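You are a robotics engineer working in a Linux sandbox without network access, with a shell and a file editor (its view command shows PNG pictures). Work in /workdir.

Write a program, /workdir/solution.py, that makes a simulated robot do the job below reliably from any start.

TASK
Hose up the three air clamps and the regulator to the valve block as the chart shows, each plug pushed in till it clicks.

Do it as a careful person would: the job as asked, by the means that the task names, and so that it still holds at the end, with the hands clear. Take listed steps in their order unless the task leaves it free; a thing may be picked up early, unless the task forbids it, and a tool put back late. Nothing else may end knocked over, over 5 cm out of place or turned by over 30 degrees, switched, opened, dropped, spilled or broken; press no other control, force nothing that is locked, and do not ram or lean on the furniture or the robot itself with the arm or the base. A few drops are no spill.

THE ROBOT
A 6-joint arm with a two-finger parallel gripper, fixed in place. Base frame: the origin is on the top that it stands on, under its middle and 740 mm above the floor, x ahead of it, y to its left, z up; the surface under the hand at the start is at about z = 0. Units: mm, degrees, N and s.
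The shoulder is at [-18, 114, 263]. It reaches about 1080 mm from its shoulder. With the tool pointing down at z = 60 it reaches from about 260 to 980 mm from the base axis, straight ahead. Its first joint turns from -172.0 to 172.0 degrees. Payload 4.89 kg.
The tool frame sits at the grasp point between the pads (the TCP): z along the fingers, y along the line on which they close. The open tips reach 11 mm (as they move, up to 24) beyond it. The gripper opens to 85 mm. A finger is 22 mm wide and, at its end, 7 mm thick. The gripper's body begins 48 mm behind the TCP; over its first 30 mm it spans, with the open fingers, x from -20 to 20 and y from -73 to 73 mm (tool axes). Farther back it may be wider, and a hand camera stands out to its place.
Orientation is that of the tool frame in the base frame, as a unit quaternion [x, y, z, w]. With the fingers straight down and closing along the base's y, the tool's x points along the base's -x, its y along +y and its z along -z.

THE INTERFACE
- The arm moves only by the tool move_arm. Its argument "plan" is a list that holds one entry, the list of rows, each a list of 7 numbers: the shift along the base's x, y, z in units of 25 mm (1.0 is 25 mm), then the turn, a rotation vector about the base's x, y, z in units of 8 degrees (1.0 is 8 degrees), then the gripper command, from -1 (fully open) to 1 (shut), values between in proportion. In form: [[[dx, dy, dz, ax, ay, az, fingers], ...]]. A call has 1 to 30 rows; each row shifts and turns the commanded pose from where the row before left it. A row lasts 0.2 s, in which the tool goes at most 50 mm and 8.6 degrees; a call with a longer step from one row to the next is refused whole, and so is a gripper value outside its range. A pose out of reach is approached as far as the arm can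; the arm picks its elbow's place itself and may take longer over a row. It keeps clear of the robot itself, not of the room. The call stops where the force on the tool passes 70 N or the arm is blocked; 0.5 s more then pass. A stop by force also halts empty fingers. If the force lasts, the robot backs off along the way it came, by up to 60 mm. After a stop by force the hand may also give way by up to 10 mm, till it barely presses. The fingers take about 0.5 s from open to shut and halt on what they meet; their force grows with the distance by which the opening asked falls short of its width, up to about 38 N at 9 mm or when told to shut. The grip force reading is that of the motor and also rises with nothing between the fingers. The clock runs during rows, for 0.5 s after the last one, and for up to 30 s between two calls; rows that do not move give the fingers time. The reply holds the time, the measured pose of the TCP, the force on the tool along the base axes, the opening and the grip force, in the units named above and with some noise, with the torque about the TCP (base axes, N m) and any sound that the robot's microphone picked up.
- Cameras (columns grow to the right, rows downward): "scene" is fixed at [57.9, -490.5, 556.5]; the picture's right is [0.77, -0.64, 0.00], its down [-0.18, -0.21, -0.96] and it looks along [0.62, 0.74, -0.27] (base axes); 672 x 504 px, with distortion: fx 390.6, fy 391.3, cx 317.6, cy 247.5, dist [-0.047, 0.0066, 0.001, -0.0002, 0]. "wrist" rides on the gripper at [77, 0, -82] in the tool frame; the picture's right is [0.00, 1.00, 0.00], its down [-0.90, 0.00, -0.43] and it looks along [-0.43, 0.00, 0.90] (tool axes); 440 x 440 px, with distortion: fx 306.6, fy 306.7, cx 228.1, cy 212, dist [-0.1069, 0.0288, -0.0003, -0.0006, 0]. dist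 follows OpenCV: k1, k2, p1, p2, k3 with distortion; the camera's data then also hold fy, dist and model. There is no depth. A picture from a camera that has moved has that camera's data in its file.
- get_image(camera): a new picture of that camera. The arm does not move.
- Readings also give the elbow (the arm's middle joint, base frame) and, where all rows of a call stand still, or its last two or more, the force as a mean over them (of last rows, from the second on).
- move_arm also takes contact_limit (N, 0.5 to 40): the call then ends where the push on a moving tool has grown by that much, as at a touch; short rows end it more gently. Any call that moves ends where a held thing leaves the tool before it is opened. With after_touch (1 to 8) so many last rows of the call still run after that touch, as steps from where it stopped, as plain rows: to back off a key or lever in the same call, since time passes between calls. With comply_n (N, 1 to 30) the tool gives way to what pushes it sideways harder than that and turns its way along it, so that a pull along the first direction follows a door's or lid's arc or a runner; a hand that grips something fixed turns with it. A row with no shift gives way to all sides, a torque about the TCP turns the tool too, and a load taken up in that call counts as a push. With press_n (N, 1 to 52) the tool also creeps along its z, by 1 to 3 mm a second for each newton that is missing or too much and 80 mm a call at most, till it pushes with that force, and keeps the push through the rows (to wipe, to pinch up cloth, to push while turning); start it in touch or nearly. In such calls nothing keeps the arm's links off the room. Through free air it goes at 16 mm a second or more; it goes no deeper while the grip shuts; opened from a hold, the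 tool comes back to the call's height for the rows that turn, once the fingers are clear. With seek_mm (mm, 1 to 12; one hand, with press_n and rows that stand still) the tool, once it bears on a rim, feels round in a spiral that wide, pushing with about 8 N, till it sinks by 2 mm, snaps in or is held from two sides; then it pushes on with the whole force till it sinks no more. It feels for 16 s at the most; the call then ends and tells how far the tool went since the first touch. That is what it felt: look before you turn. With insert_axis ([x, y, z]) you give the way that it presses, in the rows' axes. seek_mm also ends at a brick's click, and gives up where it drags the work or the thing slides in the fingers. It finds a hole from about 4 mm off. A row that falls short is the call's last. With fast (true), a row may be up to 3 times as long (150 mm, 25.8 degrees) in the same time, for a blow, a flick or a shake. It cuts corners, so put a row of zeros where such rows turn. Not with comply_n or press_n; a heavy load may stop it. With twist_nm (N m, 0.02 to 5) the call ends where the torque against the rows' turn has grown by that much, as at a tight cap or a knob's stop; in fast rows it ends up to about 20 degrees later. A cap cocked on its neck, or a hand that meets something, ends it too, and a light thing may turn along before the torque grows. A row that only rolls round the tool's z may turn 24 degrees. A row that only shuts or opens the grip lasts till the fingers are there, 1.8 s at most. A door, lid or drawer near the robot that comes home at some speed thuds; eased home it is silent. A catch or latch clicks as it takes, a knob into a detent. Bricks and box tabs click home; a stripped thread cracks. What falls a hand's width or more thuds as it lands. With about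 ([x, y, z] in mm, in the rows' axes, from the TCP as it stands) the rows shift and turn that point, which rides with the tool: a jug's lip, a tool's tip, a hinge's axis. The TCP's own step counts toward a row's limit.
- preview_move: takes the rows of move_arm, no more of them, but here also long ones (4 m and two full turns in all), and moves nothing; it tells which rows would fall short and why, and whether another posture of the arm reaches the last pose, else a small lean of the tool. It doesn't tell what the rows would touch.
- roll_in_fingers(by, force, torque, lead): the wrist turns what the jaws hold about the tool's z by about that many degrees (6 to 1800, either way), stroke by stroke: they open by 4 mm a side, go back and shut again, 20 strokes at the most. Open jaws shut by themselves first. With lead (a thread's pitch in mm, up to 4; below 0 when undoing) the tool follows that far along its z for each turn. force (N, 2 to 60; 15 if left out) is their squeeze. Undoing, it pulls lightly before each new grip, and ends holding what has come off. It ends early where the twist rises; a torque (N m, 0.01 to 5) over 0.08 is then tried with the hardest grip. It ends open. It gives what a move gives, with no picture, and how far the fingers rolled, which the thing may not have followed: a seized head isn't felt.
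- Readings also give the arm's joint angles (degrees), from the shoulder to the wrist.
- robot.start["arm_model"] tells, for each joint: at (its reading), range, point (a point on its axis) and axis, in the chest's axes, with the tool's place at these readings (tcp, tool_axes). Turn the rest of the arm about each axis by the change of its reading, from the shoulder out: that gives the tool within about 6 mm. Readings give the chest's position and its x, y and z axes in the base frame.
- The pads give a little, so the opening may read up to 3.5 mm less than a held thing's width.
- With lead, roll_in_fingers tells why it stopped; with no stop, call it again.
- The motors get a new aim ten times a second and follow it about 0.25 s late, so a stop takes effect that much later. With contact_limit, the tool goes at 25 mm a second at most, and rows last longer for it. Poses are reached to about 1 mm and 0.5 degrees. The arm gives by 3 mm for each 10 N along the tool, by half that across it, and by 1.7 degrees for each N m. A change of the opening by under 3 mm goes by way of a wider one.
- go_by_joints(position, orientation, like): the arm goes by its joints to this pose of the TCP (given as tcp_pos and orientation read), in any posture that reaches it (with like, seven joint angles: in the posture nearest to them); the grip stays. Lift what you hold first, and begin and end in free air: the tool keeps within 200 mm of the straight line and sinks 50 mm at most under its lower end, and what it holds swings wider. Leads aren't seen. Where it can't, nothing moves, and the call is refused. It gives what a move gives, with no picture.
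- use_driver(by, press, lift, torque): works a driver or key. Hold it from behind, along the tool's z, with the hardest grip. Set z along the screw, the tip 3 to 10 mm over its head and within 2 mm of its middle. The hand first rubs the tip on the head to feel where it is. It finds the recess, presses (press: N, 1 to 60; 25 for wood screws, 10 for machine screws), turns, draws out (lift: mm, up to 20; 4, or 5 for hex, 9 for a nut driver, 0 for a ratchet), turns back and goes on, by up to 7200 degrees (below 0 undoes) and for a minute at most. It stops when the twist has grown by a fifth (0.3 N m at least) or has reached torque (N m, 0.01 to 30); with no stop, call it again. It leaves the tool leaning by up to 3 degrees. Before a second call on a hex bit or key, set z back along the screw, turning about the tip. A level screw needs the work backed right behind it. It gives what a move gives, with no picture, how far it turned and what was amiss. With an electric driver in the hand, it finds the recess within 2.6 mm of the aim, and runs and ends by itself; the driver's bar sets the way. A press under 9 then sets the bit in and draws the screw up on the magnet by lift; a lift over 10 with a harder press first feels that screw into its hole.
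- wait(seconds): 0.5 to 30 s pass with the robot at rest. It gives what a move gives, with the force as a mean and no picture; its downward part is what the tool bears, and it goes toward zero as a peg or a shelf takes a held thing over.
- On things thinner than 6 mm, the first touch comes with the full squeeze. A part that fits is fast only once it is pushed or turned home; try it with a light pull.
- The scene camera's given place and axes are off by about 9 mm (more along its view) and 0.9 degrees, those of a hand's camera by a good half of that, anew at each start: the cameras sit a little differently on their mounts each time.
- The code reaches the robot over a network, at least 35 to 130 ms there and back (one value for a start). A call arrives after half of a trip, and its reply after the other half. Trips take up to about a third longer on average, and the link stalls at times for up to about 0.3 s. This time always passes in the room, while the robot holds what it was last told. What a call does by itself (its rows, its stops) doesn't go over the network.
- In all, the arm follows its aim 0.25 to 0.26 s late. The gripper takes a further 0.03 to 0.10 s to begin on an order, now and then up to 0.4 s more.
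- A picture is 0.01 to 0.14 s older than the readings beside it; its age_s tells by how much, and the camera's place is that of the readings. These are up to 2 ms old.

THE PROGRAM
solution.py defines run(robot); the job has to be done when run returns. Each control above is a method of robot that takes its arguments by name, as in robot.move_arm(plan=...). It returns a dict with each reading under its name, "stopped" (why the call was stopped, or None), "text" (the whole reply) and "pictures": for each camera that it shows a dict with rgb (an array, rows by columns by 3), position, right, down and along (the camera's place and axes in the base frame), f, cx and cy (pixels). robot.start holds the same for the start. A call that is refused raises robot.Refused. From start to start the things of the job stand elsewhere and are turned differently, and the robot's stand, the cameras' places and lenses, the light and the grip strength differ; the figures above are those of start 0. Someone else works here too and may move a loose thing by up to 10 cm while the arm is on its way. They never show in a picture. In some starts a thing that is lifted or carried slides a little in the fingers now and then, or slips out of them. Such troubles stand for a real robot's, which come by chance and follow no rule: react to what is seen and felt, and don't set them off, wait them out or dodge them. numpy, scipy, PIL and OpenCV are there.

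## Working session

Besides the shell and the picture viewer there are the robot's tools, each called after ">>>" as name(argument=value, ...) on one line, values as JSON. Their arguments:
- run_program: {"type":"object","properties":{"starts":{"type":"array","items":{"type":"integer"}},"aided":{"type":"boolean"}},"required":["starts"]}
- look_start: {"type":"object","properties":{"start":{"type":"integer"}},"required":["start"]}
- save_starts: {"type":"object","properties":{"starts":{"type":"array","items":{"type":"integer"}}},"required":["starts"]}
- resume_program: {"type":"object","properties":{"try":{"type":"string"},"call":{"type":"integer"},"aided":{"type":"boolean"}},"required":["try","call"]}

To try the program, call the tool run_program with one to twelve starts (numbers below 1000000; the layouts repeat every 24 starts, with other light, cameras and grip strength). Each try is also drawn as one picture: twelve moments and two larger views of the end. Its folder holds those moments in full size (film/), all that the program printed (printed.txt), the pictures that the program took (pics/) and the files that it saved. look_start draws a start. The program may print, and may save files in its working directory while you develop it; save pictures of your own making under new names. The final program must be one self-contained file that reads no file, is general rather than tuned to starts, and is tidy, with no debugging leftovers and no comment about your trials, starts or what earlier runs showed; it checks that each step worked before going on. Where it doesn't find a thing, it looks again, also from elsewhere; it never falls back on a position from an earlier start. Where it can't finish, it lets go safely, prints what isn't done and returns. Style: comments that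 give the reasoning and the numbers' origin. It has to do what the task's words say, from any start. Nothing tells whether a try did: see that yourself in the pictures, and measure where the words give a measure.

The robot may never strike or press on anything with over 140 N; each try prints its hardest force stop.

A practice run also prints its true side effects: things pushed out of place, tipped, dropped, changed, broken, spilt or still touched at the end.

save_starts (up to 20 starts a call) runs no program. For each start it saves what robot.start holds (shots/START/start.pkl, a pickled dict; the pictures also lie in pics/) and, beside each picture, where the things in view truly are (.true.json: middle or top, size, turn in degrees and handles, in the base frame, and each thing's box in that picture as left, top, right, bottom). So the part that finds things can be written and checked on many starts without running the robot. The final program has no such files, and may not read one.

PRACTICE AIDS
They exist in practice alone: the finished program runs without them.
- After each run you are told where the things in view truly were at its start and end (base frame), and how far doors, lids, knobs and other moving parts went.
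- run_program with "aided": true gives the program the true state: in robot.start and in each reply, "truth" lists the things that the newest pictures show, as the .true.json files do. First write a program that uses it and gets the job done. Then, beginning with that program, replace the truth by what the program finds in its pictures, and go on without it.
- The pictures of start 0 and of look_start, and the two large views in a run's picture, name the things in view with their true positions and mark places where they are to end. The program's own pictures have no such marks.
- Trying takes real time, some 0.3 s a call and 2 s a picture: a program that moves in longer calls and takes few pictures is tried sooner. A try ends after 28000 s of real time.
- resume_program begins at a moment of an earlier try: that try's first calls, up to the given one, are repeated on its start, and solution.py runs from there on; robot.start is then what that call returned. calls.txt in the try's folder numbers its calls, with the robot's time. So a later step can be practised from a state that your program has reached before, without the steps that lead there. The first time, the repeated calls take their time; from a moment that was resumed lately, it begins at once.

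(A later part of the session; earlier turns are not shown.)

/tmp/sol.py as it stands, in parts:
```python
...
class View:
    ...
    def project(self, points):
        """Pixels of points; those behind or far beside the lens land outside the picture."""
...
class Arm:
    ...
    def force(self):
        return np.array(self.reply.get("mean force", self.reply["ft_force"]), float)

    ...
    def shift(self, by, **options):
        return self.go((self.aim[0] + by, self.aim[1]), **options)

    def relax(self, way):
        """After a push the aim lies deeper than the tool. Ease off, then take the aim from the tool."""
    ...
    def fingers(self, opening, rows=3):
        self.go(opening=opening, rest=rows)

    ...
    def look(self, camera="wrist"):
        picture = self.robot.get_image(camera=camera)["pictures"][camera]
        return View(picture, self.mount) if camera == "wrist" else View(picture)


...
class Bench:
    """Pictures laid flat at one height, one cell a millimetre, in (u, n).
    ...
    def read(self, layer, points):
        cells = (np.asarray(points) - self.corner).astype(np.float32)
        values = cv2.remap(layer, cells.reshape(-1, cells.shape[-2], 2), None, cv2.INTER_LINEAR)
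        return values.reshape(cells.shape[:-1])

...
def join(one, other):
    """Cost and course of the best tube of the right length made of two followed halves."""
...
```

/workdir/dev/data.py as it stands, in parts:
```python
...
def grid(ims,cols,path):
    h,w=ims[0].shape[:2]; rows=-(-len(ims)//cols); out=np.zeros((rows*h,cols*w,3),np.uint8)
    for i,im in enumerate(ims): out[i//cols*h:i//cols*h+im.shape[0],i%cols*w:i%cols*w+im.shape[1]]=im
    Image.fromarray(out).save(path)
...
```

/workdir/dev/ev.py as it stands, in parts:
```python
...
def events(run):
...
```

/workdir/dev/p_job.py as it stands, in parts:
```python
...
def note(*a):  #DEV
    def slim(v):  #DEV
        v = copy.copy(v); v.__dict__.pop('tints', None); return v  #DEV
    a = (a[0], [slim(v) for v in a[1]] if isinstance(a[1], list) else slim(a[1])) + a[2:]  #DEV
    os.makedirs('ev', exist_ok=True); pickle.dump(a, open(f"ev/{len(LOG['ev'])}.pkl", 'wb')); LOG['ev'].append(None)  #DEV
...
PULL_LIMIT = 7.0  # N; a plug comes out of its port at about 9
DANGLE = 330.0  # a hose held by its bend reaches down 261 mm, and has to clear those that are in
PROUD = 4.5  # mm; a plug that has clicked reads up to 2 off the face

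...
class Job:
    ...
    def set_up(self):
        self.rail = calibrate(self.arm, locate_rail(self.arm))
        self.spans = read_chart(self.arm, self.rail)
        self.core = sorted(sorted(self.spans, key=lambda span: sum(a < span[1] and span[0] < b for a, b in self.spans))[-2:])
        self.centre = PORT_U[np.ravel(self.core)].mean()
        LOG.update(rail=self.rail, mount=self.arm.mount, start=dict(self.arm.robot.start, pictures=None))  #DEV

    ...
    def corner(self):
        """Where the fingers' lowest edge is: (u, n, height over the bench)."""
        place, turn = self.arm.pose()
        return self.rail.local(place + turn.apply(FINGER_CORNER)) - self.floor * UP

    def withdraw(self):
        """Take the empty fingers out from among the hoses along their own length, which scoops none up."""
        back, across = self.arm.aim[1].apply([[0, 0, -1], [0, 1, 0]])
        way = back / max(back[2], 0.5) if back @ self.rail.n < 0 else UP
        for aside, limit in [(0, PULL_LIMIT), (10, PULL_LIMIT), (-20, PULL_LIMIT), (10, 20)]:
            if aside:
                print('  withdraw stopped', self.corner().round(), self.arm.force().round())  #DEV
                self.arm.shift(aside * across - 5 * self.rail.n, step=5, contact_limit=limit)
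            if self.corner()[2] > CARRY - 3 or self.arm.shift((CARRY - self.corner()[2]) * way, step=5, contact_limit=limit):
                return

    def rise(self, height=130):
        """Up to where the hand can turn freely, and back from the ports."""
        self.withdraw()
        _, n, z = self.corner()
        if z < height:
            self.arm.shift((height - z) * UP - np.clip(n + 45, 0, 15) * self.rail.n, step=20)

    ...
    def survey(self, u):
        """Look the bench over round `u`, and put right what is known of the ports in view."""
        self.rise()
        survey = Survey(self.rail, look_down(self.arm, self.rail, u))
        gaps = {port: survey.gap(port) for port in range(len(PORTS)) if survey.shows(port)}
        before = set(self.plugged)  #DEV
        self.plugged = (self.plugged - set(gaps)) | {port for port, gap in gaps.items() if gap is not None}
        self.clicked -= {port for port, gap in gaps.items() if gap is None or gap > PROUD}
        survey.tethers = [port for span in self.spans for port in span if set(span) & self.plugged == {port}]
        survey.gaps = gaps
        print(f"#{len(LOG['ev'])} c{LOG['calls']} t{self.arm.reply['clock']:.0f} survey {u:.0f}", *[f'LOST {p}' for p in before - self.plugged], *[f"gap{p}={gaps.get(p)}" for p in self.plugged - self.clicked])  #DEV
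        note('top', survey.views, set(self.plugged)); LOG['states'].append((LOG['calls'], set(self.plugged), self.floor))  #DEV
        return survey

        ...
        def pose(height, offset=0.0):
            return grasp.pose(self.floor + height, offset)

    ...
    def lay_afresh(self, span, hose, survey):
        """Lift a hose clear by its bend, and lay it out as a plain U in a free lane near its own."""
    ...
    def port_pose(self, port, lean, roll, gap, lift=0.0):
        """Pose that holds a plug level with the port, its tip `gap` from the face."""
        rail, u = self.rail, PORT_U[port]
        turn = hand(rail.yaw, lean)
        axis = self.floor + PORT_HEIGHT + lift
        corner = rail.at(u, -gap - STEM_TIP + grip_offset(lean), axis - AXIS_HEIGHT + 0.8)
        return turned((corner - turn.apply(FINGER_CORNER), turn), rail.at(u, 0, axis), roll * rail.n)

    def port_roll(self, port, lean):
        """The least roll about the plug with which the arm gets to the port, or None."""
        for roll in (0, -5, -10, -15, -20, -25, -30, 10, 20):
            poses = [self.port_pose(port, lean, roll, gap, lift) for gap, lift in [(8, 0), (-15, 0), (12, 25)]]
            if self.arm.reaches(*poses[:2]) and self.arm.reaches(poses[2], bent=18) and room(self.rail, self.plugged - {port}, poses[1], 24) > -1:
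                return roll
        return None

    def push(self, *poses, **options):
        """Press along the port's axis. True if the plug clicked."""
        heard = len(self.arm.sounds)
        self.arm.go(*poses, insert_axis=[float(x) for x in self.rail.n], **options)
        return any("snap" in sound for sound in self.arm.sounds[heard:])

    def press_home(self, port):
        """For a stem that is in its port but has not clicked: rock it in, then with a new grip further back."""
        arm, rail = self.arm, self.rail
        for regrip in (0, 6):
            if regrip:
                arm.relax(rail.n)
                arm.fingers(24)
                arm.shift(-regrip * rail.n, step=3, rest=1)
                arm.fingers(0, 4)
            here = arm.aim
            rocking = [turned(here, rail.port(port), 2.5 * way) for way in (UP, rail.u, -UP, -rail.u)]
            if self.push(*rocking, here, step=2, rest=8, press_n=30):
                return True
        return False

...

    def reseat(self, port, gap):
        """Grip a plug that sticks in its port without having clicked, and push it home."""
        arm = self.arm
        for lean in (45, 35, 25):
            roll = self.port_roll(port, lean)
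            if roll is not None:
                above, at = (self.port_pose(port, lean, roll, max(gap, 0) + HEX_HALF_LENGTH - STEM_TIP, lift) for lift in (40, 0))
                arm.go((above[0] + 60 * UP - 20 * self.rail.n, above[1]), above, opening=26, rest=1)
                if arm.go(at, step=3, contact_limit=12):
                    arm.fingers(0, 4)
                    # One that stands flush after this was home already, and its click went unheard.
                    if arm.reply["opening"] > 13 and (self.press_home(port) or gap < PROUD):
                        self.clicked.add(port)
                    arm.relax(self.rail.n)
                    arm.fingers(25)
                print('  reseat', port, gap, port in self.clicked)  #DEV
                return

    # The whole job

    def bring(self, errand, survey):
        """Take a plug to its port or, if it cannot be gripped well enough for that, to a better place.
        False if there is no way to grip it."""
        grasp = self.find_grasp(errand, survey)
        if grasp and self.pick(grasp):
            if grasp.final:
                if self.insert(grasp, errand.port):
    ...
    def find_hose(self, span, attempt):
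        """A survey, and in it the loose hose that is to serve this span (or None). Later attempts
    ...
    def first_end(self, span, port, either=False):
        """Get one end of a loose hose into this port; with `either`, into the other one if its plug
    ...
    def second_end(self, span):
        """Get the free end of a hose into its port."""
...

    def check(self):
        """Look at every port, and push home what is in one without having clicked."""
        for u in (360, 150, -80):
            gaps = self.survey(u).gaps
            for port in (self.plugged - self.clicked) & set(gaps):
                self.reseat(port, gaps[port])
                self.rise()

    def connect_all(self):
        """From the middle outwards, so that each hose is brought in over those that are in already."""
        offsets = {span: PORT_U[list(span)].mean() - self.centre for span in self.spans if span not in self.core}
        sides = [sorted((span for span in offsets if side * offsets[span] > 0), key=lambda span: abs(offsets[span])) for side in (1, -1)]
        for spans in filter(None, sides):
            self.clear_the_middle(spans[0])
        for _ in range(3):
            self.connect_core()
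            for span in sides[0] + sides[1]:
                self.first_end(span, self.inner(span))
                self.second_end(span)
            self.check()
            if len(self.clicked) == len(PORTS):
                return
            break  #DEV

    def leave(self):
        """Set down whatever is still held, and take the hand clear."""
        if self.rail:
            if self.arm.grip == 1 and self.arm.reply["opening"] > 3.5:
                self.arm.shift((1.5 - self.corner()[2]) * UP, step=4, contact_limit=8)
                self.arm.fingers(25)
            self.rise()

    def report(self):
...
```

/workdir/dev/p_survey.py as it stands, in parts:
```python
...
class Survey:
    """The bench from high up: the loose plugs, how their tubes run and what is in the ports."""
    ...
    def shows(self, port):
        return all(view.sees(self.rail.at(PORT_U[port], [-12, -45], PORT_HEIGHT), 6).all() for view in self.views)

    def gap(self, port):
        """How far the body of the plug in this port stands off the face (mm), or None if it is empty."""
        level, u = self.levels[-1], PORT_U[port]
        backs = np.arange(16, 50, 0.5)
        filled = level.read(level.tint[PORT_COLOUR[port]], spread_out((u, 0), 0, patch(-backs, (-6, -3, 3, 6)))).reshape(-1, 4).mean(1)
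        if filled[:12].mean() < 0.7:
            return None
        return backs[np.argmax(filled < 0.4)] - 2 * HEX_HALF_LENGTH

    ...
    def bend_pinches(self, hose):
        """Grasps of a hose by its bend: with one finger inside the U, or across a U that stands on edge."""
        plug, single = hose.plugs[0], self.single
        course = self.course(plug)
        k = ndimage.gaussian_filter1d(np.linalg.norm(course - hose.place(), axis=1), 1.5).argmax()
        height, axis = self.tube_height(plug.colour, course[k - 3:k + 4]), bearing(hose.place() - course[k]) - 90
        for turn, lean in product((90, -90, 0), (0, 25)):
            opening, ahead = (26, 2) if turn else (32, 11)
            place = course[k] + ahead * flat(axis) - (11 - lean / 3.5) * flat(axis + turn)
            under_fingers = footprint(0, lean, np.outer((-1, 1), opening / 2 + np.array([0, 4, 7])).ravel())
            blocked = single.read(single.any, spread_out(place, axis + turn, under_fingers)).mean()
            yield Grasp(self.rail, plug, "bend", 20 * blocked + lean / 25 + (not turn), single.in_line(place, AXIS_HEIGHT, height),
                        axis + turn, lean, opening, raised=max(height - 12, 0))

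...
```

View /workdir/dev/m1.png

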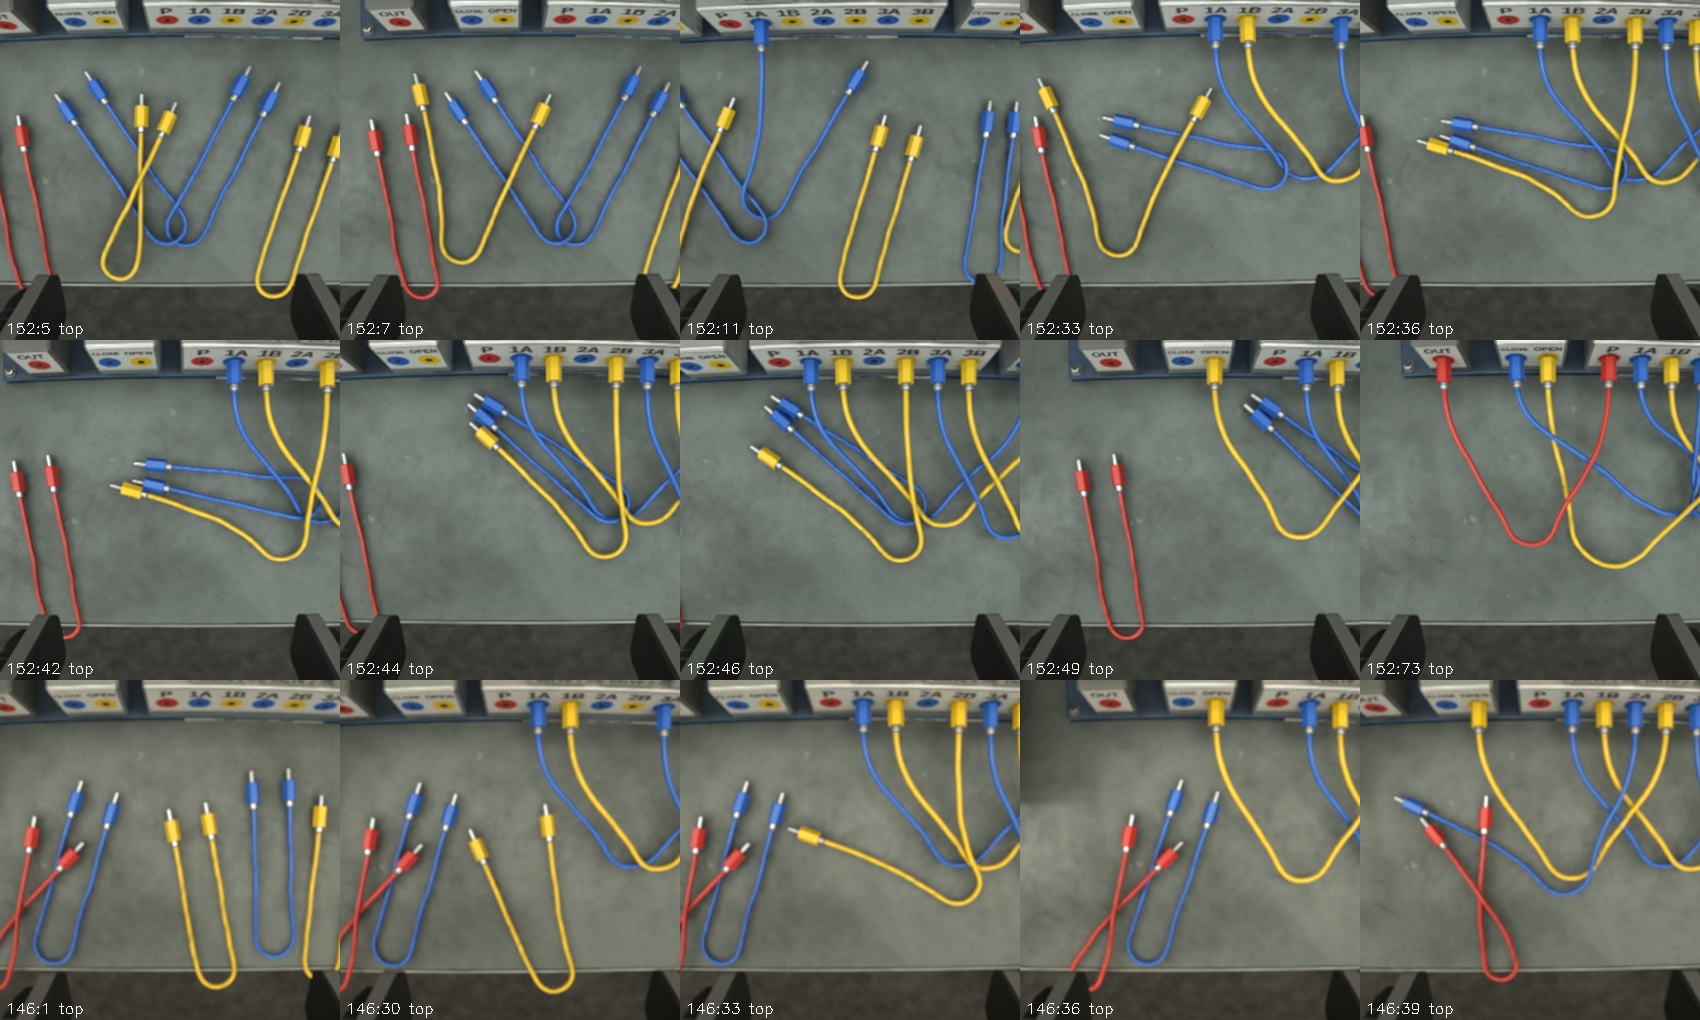

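```bash
cd /workdir/dev; cat > t_gap.py <<'E'
from ev import *
def gaps(l,i):
    e=l['ev'][i]; sv=Survey.__new__(Survey); sv.rail,sv.views=l['rail'],e[1]; sv.levels=[Bench(l['rail'],e[1],50)]
    return {p:sv.gap(p) for p in range(14) if sv.shows(p) and sv.gap(p) is not None}
l=events('025_start146')
for i in (39,45,47,49,51,54,57,58,59): print(i,{k:float(v) for k,v in gaps(l,i).items()})
for r in sorted(glob.glob('/workdir/runs/025*')):
    l=events(r.split('/')[-1]); n=len(l['ev']); print(r[-3:],' | '.join(' '.join(f'{k}:{v:.1f}' for k,v in gaps(l,i).items()) for i in range(n-3,n)))
E
python3 t_gap.py; ls /workdir/runs/025_start146; sed -n '/^#36/,/^#39/p' /workdir/runs/025_start146/out.txt | cut -c1-200
```

```text
39 {2: -1.5, 4: -2.0, 5: -1.5, 6: -2.0, 7: -1.5, 8: -2.0, 9: -1.5}
45 {1: -1.5, 2: -1.5, 4: -2.0, 5: -1.5, 6: 1.0, 7: -1.5}
47 {1: -1.5, 2: -1.5, 4: -2.0, 5: -1.5}
49 {1: -1.5, 2: -1.5, 4: -1.5, 5: -1.0, 6: 1.0, 7: -1.5}
51 {1: -1.5, 2: -1.0, 4: -1.5}
54 {1: -1.5, 2: -1.5, 3: -2.0, 4: -2.0, 5: -1.5, 6: 1.0, 7: -1.5}
57 {6: 0.5, 7: -1.5, 8: -2.0, 9: -1.5, 10: -2.0, 11: -2.0, 12: -2.5, 13: -2.0}
58 {1: -2.0, 2: -2.0, 3: -2.0, 4: -2.0, 5: -2.0, 6: 0.5, 7: -2.0, 8: -2.0, 9: -2.0, 10: -2.0, 11: -2.0, 12: -2.0}
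59 {0: -1.5, 1: -1.5, 2: -1.5, 3: -2.0, 4: -2.0, 5: -1.5, 6: 0.5, 7: -2.0, 8: -2.0}
145 5:-2.0 6:-2.5 7:-2.0 8:-2.0 9:-2.0 10:-2.0 11:-2.0 12:-2.5 13:-2.5 | 1:-2.5 2:-2.0 3:-2.5 4:-2.5 5:-2.0 6:-2.5 7:-2.0 8:-2.0 9:-2.0 10:-2.0 11:-2.0 12:-2.5 | 0:-2.5 1:-2.5 2:-2.0 3:-2.5 4:-2.5 5:-2.0 6:-3.0 7:-2.5 8:-2.5
146 6:0.5 7:-1.5 8:-2.0 9:-1.5 10:-2.0 11:-2.0 12:-2.5 13:-2.0 | 1:-2.0 2:-2.0 3:-2.0 4:-2.0 5:-2.0 6:0.5 7:-2.0 8:-2.0 9:-2.0 10:-2.0 11:-2.0 12:-2.0 | 0:-1.5 1:-1.5 2:-1.5 3:-2.0 4:-2.0 5:-1.5 6:0.5 7:-2.0 8:-2.0
149 5:-2.0 6:-2.0 7:-2.0 8:-2.0 9:-2.0 10:-2.5 11:-2.0 12:-2.5 13:-2.0 | 2:-2.0 3:-2.0 4:-2.0 5:-2.0 6:-2.0 7:-1.5 8:-2.0 9:-2.0 10:-2.0 11:-1.5 | 0:-2.0 1:-2.0 2:-1.5 3:-2.0 4:-2.0 5:-1.5 6:-2.0 7:-1.5 8:-2.0
150 5:-1.5 6:-2.0 7:-1.5 8:-2.0 9:-2.0 10:-2.0 11:-2.0 12:-2.5 13:-2.5 | 1:-2.0 2:-1.5 3:-2.0 4:-2.0 5:-2.0 6:-2.0 7:-1.5 8:-2.0 9:-2.0 10:-2.5 11:-2.0 12:-2.5 | 0:-2.0 1:-2.5 2:-2.0 3:-2.0 4:-2.0 5:-2.0 6:-2.5 7:-2.5
151 6:-1.5 7:-1.0 8:-1.5 9:-1.0 10:-1.5 11:-1.5 12:-2.0 13:-2.0 | 2:-2.0 3:-2.0 4:-2.0 5:-1.5 6:-2.0 7:-2.0 8:-2.0 9:-1.5 10:-2.0 11:-2.0 | 0:-2.0 1:-2.0 2:-1.5 3:-2.0 4:-2.0 5:-2.0 6:-2.5 7:-2.0
152 6:-2.0 8:-2.5 9:-2.5 10:-2.5 11:-2.5 12:-2.5 13:-2.5 | 2:-1.0 3:-2.5 4:-2.5 5:-2.0 6:-2.5 8:-2.5 9:-2.0 10:-2.5 11:-2.5 | 0:-2.0 1:-2.5 2:-0.5 3:-2.5 4:-2.0 5:-2.0 6:-2.5 8:-2.5
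154 5:-2.0 6:-2.0 7:-2.0 8:-2.0 9:-1.5 10:-2.0 11:-2.0 12:-2.5 13:-2.0 | 1:-2.5 2:-2.0 3:-2.0 4:-2.0 5:-2.0 6:-2.0 7:-2.0 8:-2.5 9:-2.0 10:-2.0 11:-2.0 12:-2.5 | 0:-2.0 1:-2.5 2:-2.0 3:-2.0 4:-2.0 5:-2.0 6:-2.5 7:-2.5 8:-2.5
156 5:-1.5 6:-2.0 7:-2.0 8:-2.0 9:-1.5 10:-2.5 12:-2.5 13:-2.5 | 2:-2.0 3:-2.0 4:-2.0 5:-1.5 6:-2.0 7:-2.0 8:-2.0 9:-1.5 10:-2.5 | 0:-2.0 1:-2.0 2:-1.5 3:-1.5 4:-2.0 5:-1.0 6:-2.0 7:-2.0
157 6:-2.5 7:-2.0 8:-2.5 9:-2.0 10:-3.0 11:-2.5 12:-3.0 13:-2.5 | 1:-2.0 2:-2.5 3:-2.0 4:-2.0 5:-2.0 6:-2.5 7:-2.0 8:-2.5 9:-2.0 10:-2.5 11:-2.0 12:-3.0 | 0:-2.5 1:-2.0 2:-2.0 3:-2.5 4:-2.5 5:-2.5 6:-3.0 7:-3.0 8:-3.0
158 6:-1.0 7:-1.5 8:-2.0 9:-2.0 10:-2.0 11:-0.5 12:-2.5 13:-2.0 | 2:-1.5 3:-1.5 4:-1.5 5:-1.5 6:-1.0 7:-1.5 8:-2.0 9:-1.5 10:-2.0 11:0.0 | 0:-1.5 1:-1.5 2:-1.5 3:-2.0 4:-2.0 5:-1.5 6:-1.0 7:-2.0 8:-2.5
161 6:-2.0 7:-1.5 8:-1.5 9:-1.5 10:-2.0 11:-1.5 12:-2.0 13:-2.0 | 1:-2.0 2:-1.5 3:-1.5 4:-1.5 5:-1.5 6:-1.5 7:-1.5 8:-1.5 9:-1.5 10:-2.0 11:-1.5 12:-2.0 | 0:-1.0 1:-1.5 2:-1.5 3:-1.5 4:-1.0 5:-1.0 6:-1.5 7:-1.5 8:-1.5
164 6:-2.0 7:-1.5 8:-2.0 9:-1.5 10:-2.0 11:-1.5 12:-2.0 13:-2.0 | 1:-2.0 2:-1.5 3:-2.0 4:-2.0 5:-1.5 6:-1.5 7:-1.5 8:-2.0 9:-1.5 10:-2.0 11:-1.5 12:-2.0 | 0:-2.0 1:-2.5 2:-2.0 3:-2.5 4:-2.0 5:-2.0 6:-2.5 7:-2.0
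calls.txt
ev
film
film.png
log.pkl
out.txt
pics
printed.txt
solution.py
#36 c401 t692 survey -86
  hose [b(-119,-103,-20|0.96), b(-74,-118,-18|0.96)] 1
  pick b(-73,-118,-18|1.00) [body a-5 l45 y-10 r0 o35 e[0. 0.] x[-4. -4.] c0.7] h0.8 f1 w17.2  
  2A r0 seen [2.5 0.2] -1 s0.93 f0.6 | [ 0.5 16.7 -0. ] True
#39 c434 t752 survey -2
```

```bash
cd /workdir/dev; python3 - <<'E'
s=open('p_survey.py').read()
s=s.replace("return backs[np.argmax(filled < 0.4)] - 2 * HEX_HALF_LENGTH","""# The body's far end is seen 2 mm early, as the blur eats into it.
        return backs[np.argmax(filled < 0.4)] - 2 * HEX_HALF_LENGTH + 2""")
s=s.replace("course[k - 3:k + 4]), bearing","course[k - 8:k + 9]), bearing")
s=s.replace("axis + turn, lean, opening, raised=max(height - 12, 0))","axis + turn, lean, opening, raised=max(height - 24, 0))")
open('p_survey.py','w').write(s)
s=open('p_job.py').read()
s=s.replace("PROUD = 4.5  # mm; a plug that has clicked reads up to 2 off the face","PROUD = 1.2  # a plug that is home is seen within 1 mm of the face")
s=s.replace("""        self.clicked -= {port for port, gap in gaps.items() if gap is None or gap > PROUD}
""","""        self.clicked &= self.plugged
""")
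old=s[s.index("    def reseat(self"):s.index("    # The whole job")]
new='''    def reseat(self, port, gap):
        """Grip a plug that is in its port, but perhaps not home, and push it."""
        arm = self.arm
        lean = next((lean for lean in (45, 35, 25) if self.port_roll(port, lean) is not None), 45)
        above, at = (self.port_pose(port, lean, self.port_roll(port, lean) or 0, gap + HEX_HALF_LENGTH - STEM_TIP, lift) for lift in (40, 0))
        arm.go((above[0] + 60 * UP - 20 * self.rail.n, above[1]), above, opening=26, rest=1)
        if arm.go(at, step=3, contact_limit=12):
            arm.fingers(0, 4)
            if arm.reply["opening"] > 13:
                # One that is still latched goes home without a click, so the next look has to tell.
                if not self.push(rest=12, press_n=20):
                    self.press_home(port, regrips=(0,))
                self.clicked.add(port)
                arm.relax(self.rail.n)
            arm.fingers(25)
        print('  reseat', port, gap, port in self.clicked, arm.sounds[-2:], len(arm.sounds))  #DEV
        self.rise()

'''
s=s.replace(old,new)
s=s.replace('''    def press_home(self, port):
        """For a stem that is in its port but has not clicked: rock it in, then with a new grip further back."""
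        arm, rail = self.arm, self.rail
        for regrip in (0, 6):''','''    def press_home(self, port, regrips=(0, 6)):
        """For a stem that is in its port but has not clicked: rock it in, then with a new grip further back."""
        arm, rail = self.arm, self.rail
        for regrip in regrips:''')
old=s[s.index("    def check(self"):s.index("    def connect_all(self")]
new='''    def check(self):
        """Look at every port, and push home any plug that stands proud or was not heard to click."""
        for u in (360, 150, -80):
            for pushes_left in (2, 1, 0):
                gaps = self.survey(u).gaps
                self.clicked -= {port for port, gap in gaps.items() if gap is None or gap > PROUD}
                doubtful = (self.plugged - self.clicked) & set(gaps)
                if not (doubtful and pushes_left):
                    break
                for port in doubtful:
                    self.reseat(port, gaps[port])

'''
s=s.replace(old,new)
s=s.replace("            break  #DEV\n","")
open('p_job.py','w').write(s)
E
cat > x_af.py <<'E'
from p_job import *
def run(robot):
    job=Job(robot); job.set_up(); arm=job.arm; rail=job.rail
    go=arm.go
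    def spy(*poses,**k):
        if len(poses)==6 and k.get('contact_limit')==PULL_LIMIT:
            for p in poses:
                ok=go(p,**k); note('hand',arm.look('scene')); print('   at',job.corner().round(),arm.force().round(1),ok)
            return ok
        return go(*poses,**k)
    arm.go=spy
    for span in [(1,6),(4,10),(9,13)]:
        sv,hose=job.find_hose(span,0); job.lay_afresh(span,hose,sv); job.find_hose(span,0)
    span=(4,10); job.first_end(span,4); job.second_end(span)
    for port,by in [(4,3),(10,8)]:
        job.rise()
        above,at=(job.port_pose(port,45,job.port_roll(port,45),-15,lift) for lift in (40,0))
        arm.go((above[0]+60*UP,above[1]),above,opening=26,rest=1); arm.go(at,step=3,rest=1); arm.fingers(0,4)
        for k in range(by+2):
            arm.shift(-1*rail.n,step=1,rest=3); print('  pull',port,round((arm.pose()[0]-at[0])@rail.n,1),round(arm.force()@rail.n,1),arm.reply.get('heard'))
        arm.fingers(26)
    job.check(); job.leave(); job.report(); print(arm.sounds)
E
echo -n x_af > current.txt
```

```text
(no output)
```

>>> run_program(starts=[157,149])

```text
start 157: the program ran to its end; ended at 478 s after 256 calls; force stops 0; side effects: none; picture: runs/026_start157/film.png
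truly, at the start (base frame, mm): red air hose middle [163.0, -276.0, 4.0]; red hose plug middle [223.0, -162.0, 8.0], turned -39.0 degrees; red hose plug middle [260.0, -191.0, 8.0], turned -39.0 degrees; blue air hose middle [283.0, -304.0, 6.0]; blue hose plug middle [286.0, -179.0, 9.0], turned -177.0 degrees; blue hose plug middle [327.0, -188.0, 8.0], turned 155.0 degrees; yellow air hose middle [416.0, -349.0, 4.0]; yellow hose plug middle [403.0, -220.0, 8.0], turned -5.0 degrees; yellow hose plug middle [456.0, -225.0, 8.0], turned -8.0 degrees; blue air hose middle [548.0, -334.0, 4.0]; blue hose plug middle [537.0, -205.0, 8.0], turned -5.0 degrees; blue hose plug middle [583.0, -209.0, 8.0], turned -5.0 degrees; yellow air hose middle [664.0, -361.0, 4.0]; yellow hose plug middle [631.0, -236.0, 8.0], turned 4.0 degrees; yellow hose plug middle [678.0, -232.0, 8.0], turned 4.0 degrees; blue air hose middle [756.0, -395.0, 4.0]
truly, at the end (base frame, mm): red air hose middle [163.0, -276.0, 4.0]; red hose plug middle [223.0, -162.0, 8.0], turned -39.0 degrees; red hose plug middle [260.0, -191.0, 8.0], turned -39.0 degrees; blue air hose middle [367.0, -334.0, 8.0]; blue hose plug middle [410.0, -205.0, 8.0], turned 178.0 degrees; blue hose plug middle [322.0, -210.0, 8.0], turned -177.0 degrees; yellow air hose middle [416.0, -326.0, 4.0]; yellow hose plug middle [393.0, -204.0, 8.0], turned -1.0 degrees; yellow hose plug middle [428.0, -195.0, 8.0], turned 3.0 degrees; blue air hose middle [603.0, -229.0, 34.0]; blue hose plug middle [478.0, -119.0, 50.0], turned 1.0 degrees; blue hose plug middle [727.0, -119.0, 50.0], turned 0.0 degrees; yellow air hose middle [666.0, -362.0, 4.0]; yellow hose plug middle [632.0, -238.0, 8.0], turned 6.0 degrees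; yellow hose plug middle [678.0, -232.0, 8.0], turned 4.0 degrees; blue air hose middle [756.0, -395.0, 4.0]
['snap', 'snap']

start 149: the program ran to its end; ended at 419 s after 234 calls; force stops 0; side effects: none; picture: runs/026_start149/film.png
truly, at the start (base frame, mm): red air hose middle [372.0, 135.0, 4.0]; red hose plug middle [248.0, 171.0, 8.0], turned 64.0 degrees; red hose plug middle [269.0, 213.0, 8.0], turned 64.0 degrees; blue air hose middle [423.0, 344.0, 4.0]; blue hose plug middle [300.0, 302.0, 8.0], turned 98.0 degrees; blue hose plug middle [294.0, 349.0, 8.0], turned 98.0 degrees; yellow air hose middle [458.0, 438.0, 4.0]; yellow hose plug middle [329.0, 447.0, 8.0], turned 75.0 degrees; yellow hose plug middle [341.0, 493.0, 8.0], turned 75.0 degrees; blue air hose middle [387.0, 542.0, 4.0]; blue hose plug middle [262.0, 511.0, 8.0], turned 93.0 degrees; blue hose plug middle [259.0, 558.0, 8.0], turned 93.0 degrees; yellow air hose middle [417.0, 631.0, 4.0]; yellow hose plug middle [289.0, 644.0, 8.0], turned 74.0 degrees; yellow hose plug middle [302.0, 689.0, 8.0], turned 74.0 degrees; blue air hose middle [401.0, 748.0, 4.0]
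truly, at the end (base frame, mm): red air hose middle [372.0, 135.0, 4.0]; red hose plug middle [248.0, 171.0, 8.0], turned 64.0 degrees; red hose plug middle [269.0, 213.0, 8.0], turned 63.0 degrees; blue air hose middle [448.0, 321.0, 4.0]; blue hose plug middle [360.0, 198.0, 8.0], turned 127.0 degrees; blue hose plug middle [308.0, 376.0, 8.0], turned 85.0 degrees; yellow air hose middle [427.0, 419.0, 4.0]; yellow hose plug middle [301.0, 411.0, 8.0], turned 85.0 degrees; yellow hose plug middle [300.0, 430.0, 8.0], turned 92.0 degrees; blue air hose middle [329.0, 603.0, 33.0]; blue hose plug middle [219.0, 478.0, 50.0], turned 91.0 degrees; yellow air hose middle [417.0, 631.0, 4.0]; yellow hose plug middle [289.0, 644.0, 8.0], turned 74.0 degrees; yellow hose plug middle [302.0, 689.0, 8.0], turned 74.0 degrees; blue air hose middle [401.0, 748.0, 4.0]; blue hose plug middle [273.0, 759.0, 8.0], turned 75.0 degrees
['snap', 'snap']
```

```bash
cd /workdir/dev; cat /workdir/runs/026_start157/out.txt | cut -c1-170 | grep -v "^  hose\|^  mate"; grep -v "  at\|hose\|mate" /workdir/runs/026_start149/out.txt | cut -c1-150 | tail -42
```

```text
cal [ 441.85 -110.49   -1.23   89.98] [ 1.59  1.93 10.39 -0.22  0.58  0.05] 0.06
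#0 c22 t34 survey -86
  crossed [b(-156,-72,4|0.98), b(-116,-81,-26|0.98)] 10.0 20.0
  afresh [bend a-210 l0 y-74 r0.0 o26 e[0. 0.] c4.5] -90
  pick b(-116,-81,-26|0.98) [bend a-210 l0 y-74 r0.0 o26 e[0. 0.] c4.5] h0.8 f0 w5.4  move
   at [-195. -332.  329.] [ 0.4  0.3 -0.5] True
   at [ -93. -153.  329.] [ 0.2 -0.5 -0.4] True
   at [ -94. -163.  249.] [-0.8  0.4 -0.8] True
   at [ -93. -253.  168.] [ 0.9 -0.5 -0.7] True
   at [ -93. -308.   79.] [-0.5  0.3 -0.2] True
   at [ -93. -318.   19.] [ 0.4 -0.2 -0.5] True
  laid [ -93. -318.   19.] True
#7 c54 t112 survey -86
#8 c60 t120 survey 117
  afresh [bend a-216 l0 y89 r0.0 o26 e[0. 0.] c4.8] 120
  pick b(94,-98,-4|0.98) [bend a-216 l0 y89 r0.0 o26 e[0. 0.] c4.8] h1.1 f1 w5.3  move
   at [ 108. -365.  328.] [-1.  -0.2  0.2] True
   at [ 122. -149.  330.] [0.2 0.5 0. ] True
   at [ 123. -160.  249.] [-0.1 -0.5  0.1] True
   at [ 122. -249.  168.] [0.1 0.4 0.1] True
   at [ 122. -304.   79.] [ 0.4 -0.9 -1.2] True
   at [ 122. -315.   19.] [-0.1  0.1  0.6] True
  laid [ 122. -315.   19.] True
#15 c92 t196 survey 117
#16 c98 t205 survey 421
  afresh None 420
#17 c104 t214 survey 421
#18 c110 t224 survey 117
  wedge 4.1 f1  wedge 0.3 f5  pick b(6,-128,22|1.00) [body! a-6 l45 y0 r0 o23 e[0. 0.] c7.2] h0.3 f1 w17.6  
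  1A r0 seen [-1.5  0. ] 0 s0.95 f0.5 | [ 0.2 19.2  0.1] True
#21 c144 t283 survey 146
  pick b(177,-96,-42|1.00) [body a-6 l45 y0 r0 o25 e[0. 0.] c1.7] h6.4 f1 w16.4  move
  lay [186. -80.] -44 1.1 
#23 c168 t320 survey 86
  pick b(184,-79,-41|1.00) [body a-6 l45 y0 r0 o30 e[0. 0.] c0.0] h1.1 f1 w16.9  
  ORANGE CLOSE r0 seen [-1.   1.2] -2 s0.99 f0.5 | [-0.4 17.6 -0.1] True
  pull 4 0.7 2.2 None
  pull 4 0.6 5.0 None
  pull 4 0.5 7.4 None
  pull 4 0.6 9.2 None
  pull 4 0.5 9.2 None
  pull 10 0.7 0.1 None
  pull 10 0.4 5.2 None
  pull 10 0.4 5.1 None
  pull 10 0.3 7.1 None
  pull 10 0.1 9.8 None
  pull 10 -0.4 10.5 None
  pull 10 -1.4 10.5 None
  pull 10 -2.2 10.5 None
  pull 10 -3.7 11.1 None
  pull 10 -6.3 6.0 None
#26 c226 t424 survey 360
STOP None True [ 726.8 -134.9   68.3] [ 727. -144.   69.] [-35.1, 50.4, 0.0, 78.2, 99.0, 54.8, 45.4]
  reseat 10 6.0 True ['snap', 'snap'] 2
#27 c244 t461 survey 360
#28 c250 t469 survey 150
#29 c256 t478 survey -80
Not done: REGULATOR OUT to P, GREEN CLOSE to 2A, GREEN OPEN to 2B, 1B to ORANGE OPEN, 3A to WHITE CLOSE, 3B to WHITE OPEN
['snap', 'snap']
#0 c22 t28 survey -86
  afresh [bend a-215 l0 y88 r0.0 o26 e[0. 0.] c4.1] -90
  pick b(-140,-94,9|0.96) [bend a-215 l0 y88 r0.0 o26 e[0. 0.] c4.1] h0.9 f1 w5.4  move
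  laid [ -94. -318.   19.] True
#7 c54 t102 survey -86
#8 c60 t109 survey 117
  afresh [bend a-215 l0 y-91 r0.0 o26 e[0. 0.] c4.1] 110
  pick b(69,-55,3|0.97) [bend a-215 l0 y-91 r0.0 o26 e[0. 0.] c4.1] h1.0 f1 w5.6  move
  laid [ 111. -317.   19.] True
#15 c92 t182 survey 117
#16 c98 t190 survey 421
  afresh None 420
#17 c104 t199 survey 421
#18 c110 t208 survey 117
  wedge 0.5 f1  wedge -0.0 f4  pick b(8,-139,26|1.00) [body! a-6 l45 y0 r0 o23 e[0. 0.] c6.8] h0.1 f1 w17.2  
  1A r0 seen [0. 3.] 0 s0.95 f0.4 | [-0.3 16.1  0.2] True
#21 c145 t266 survey 146
  pick b(167,-76,-33|1.00) [body a-6 l45 y0 r0 o30 e[0. 0.] c0.0] h0.2 f1 w16.3  
  ORANGE CLOSE r0 seen [ 1.  -0.8] -2 s0.98 f0.3 | [-0.9 16.9 -0.3] True
  pull 4 0.1 1.1 None
  pull 4 0.1 2.9 None
  pull 4 -0.0 4.7 None
  pull 4 -0.0 6.7 None
  pull 4 -0.1 8.6 None
  pull 10 0.7 2.4 None
  pull 10 0.7 2.5 None
  pull 10 0.5 5.8 None
  pull 10 0.5 5.6 None
  pull 10 -0.2 9.1 None
  pull 10 -0.8 9.5 None
  pull 10 -1.5 9.4 None
  pull 10 -2.8 9.2 None
  pull 10 -6.8 4.2 None
  pull 10 -7.5 2.8 None
#24 c204 t368 survey 360
STOP None True [235.5 727.1  69.6] [244. 727.  70.] [55.0, 59.0, 0.0, 60.3, 89.8, 54.7, 45.7]
  reseat 10 7.5 True ['snap', 'snap'] 2
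#25 c222 t404 survey 360
#26 c228 t411 survey 150
#27 c234 t419 survey -80
Not done: REGULATOR OUT to P, GREEN CLOSE to 2A, GREEN OPEN to 2B, 1B to ORANGE OPEN, 3A to WHITE CLOSE, 3B to WHITE OPEN
['snap', 'snap']
```

```bash
cd /workdir/dev; python3 - <<'E'
from ev import *
ims=[]
for run,idx in [('026_start157',[9,10,11,12,13,14]),('026_start149',[9,10,11,12,13,14])]:
    l=events(run)
    for i in idx:
        v=l['ev'][i][1]; c=v.project(l['rail'].at(120,-200,150)).astype(int); x,y=np.clip(c-130,0,[672-260,504-260])
        im=np.clip(v.rgb*(100/np.median(v.rgb))**0.7,0,255).astype(np.uint8)[y:y+260,x:x+260]; ims.append(cv2.resize(im,(320,320),interpolation=cv2.INTER_CUBIC))
for run,i in [('026_start157',7),('026_start157',15),('026_start149',7),('026_start149',15),('026_start157',16),('026_start149',16)]:
    v=events(run)['ev'][i][1][0]; ims.append(cv2.resize(v.rgb[20:330,65:375],(320,320)))
grid(ims,6,'m1.png')
E
```

```text
(no output)
```

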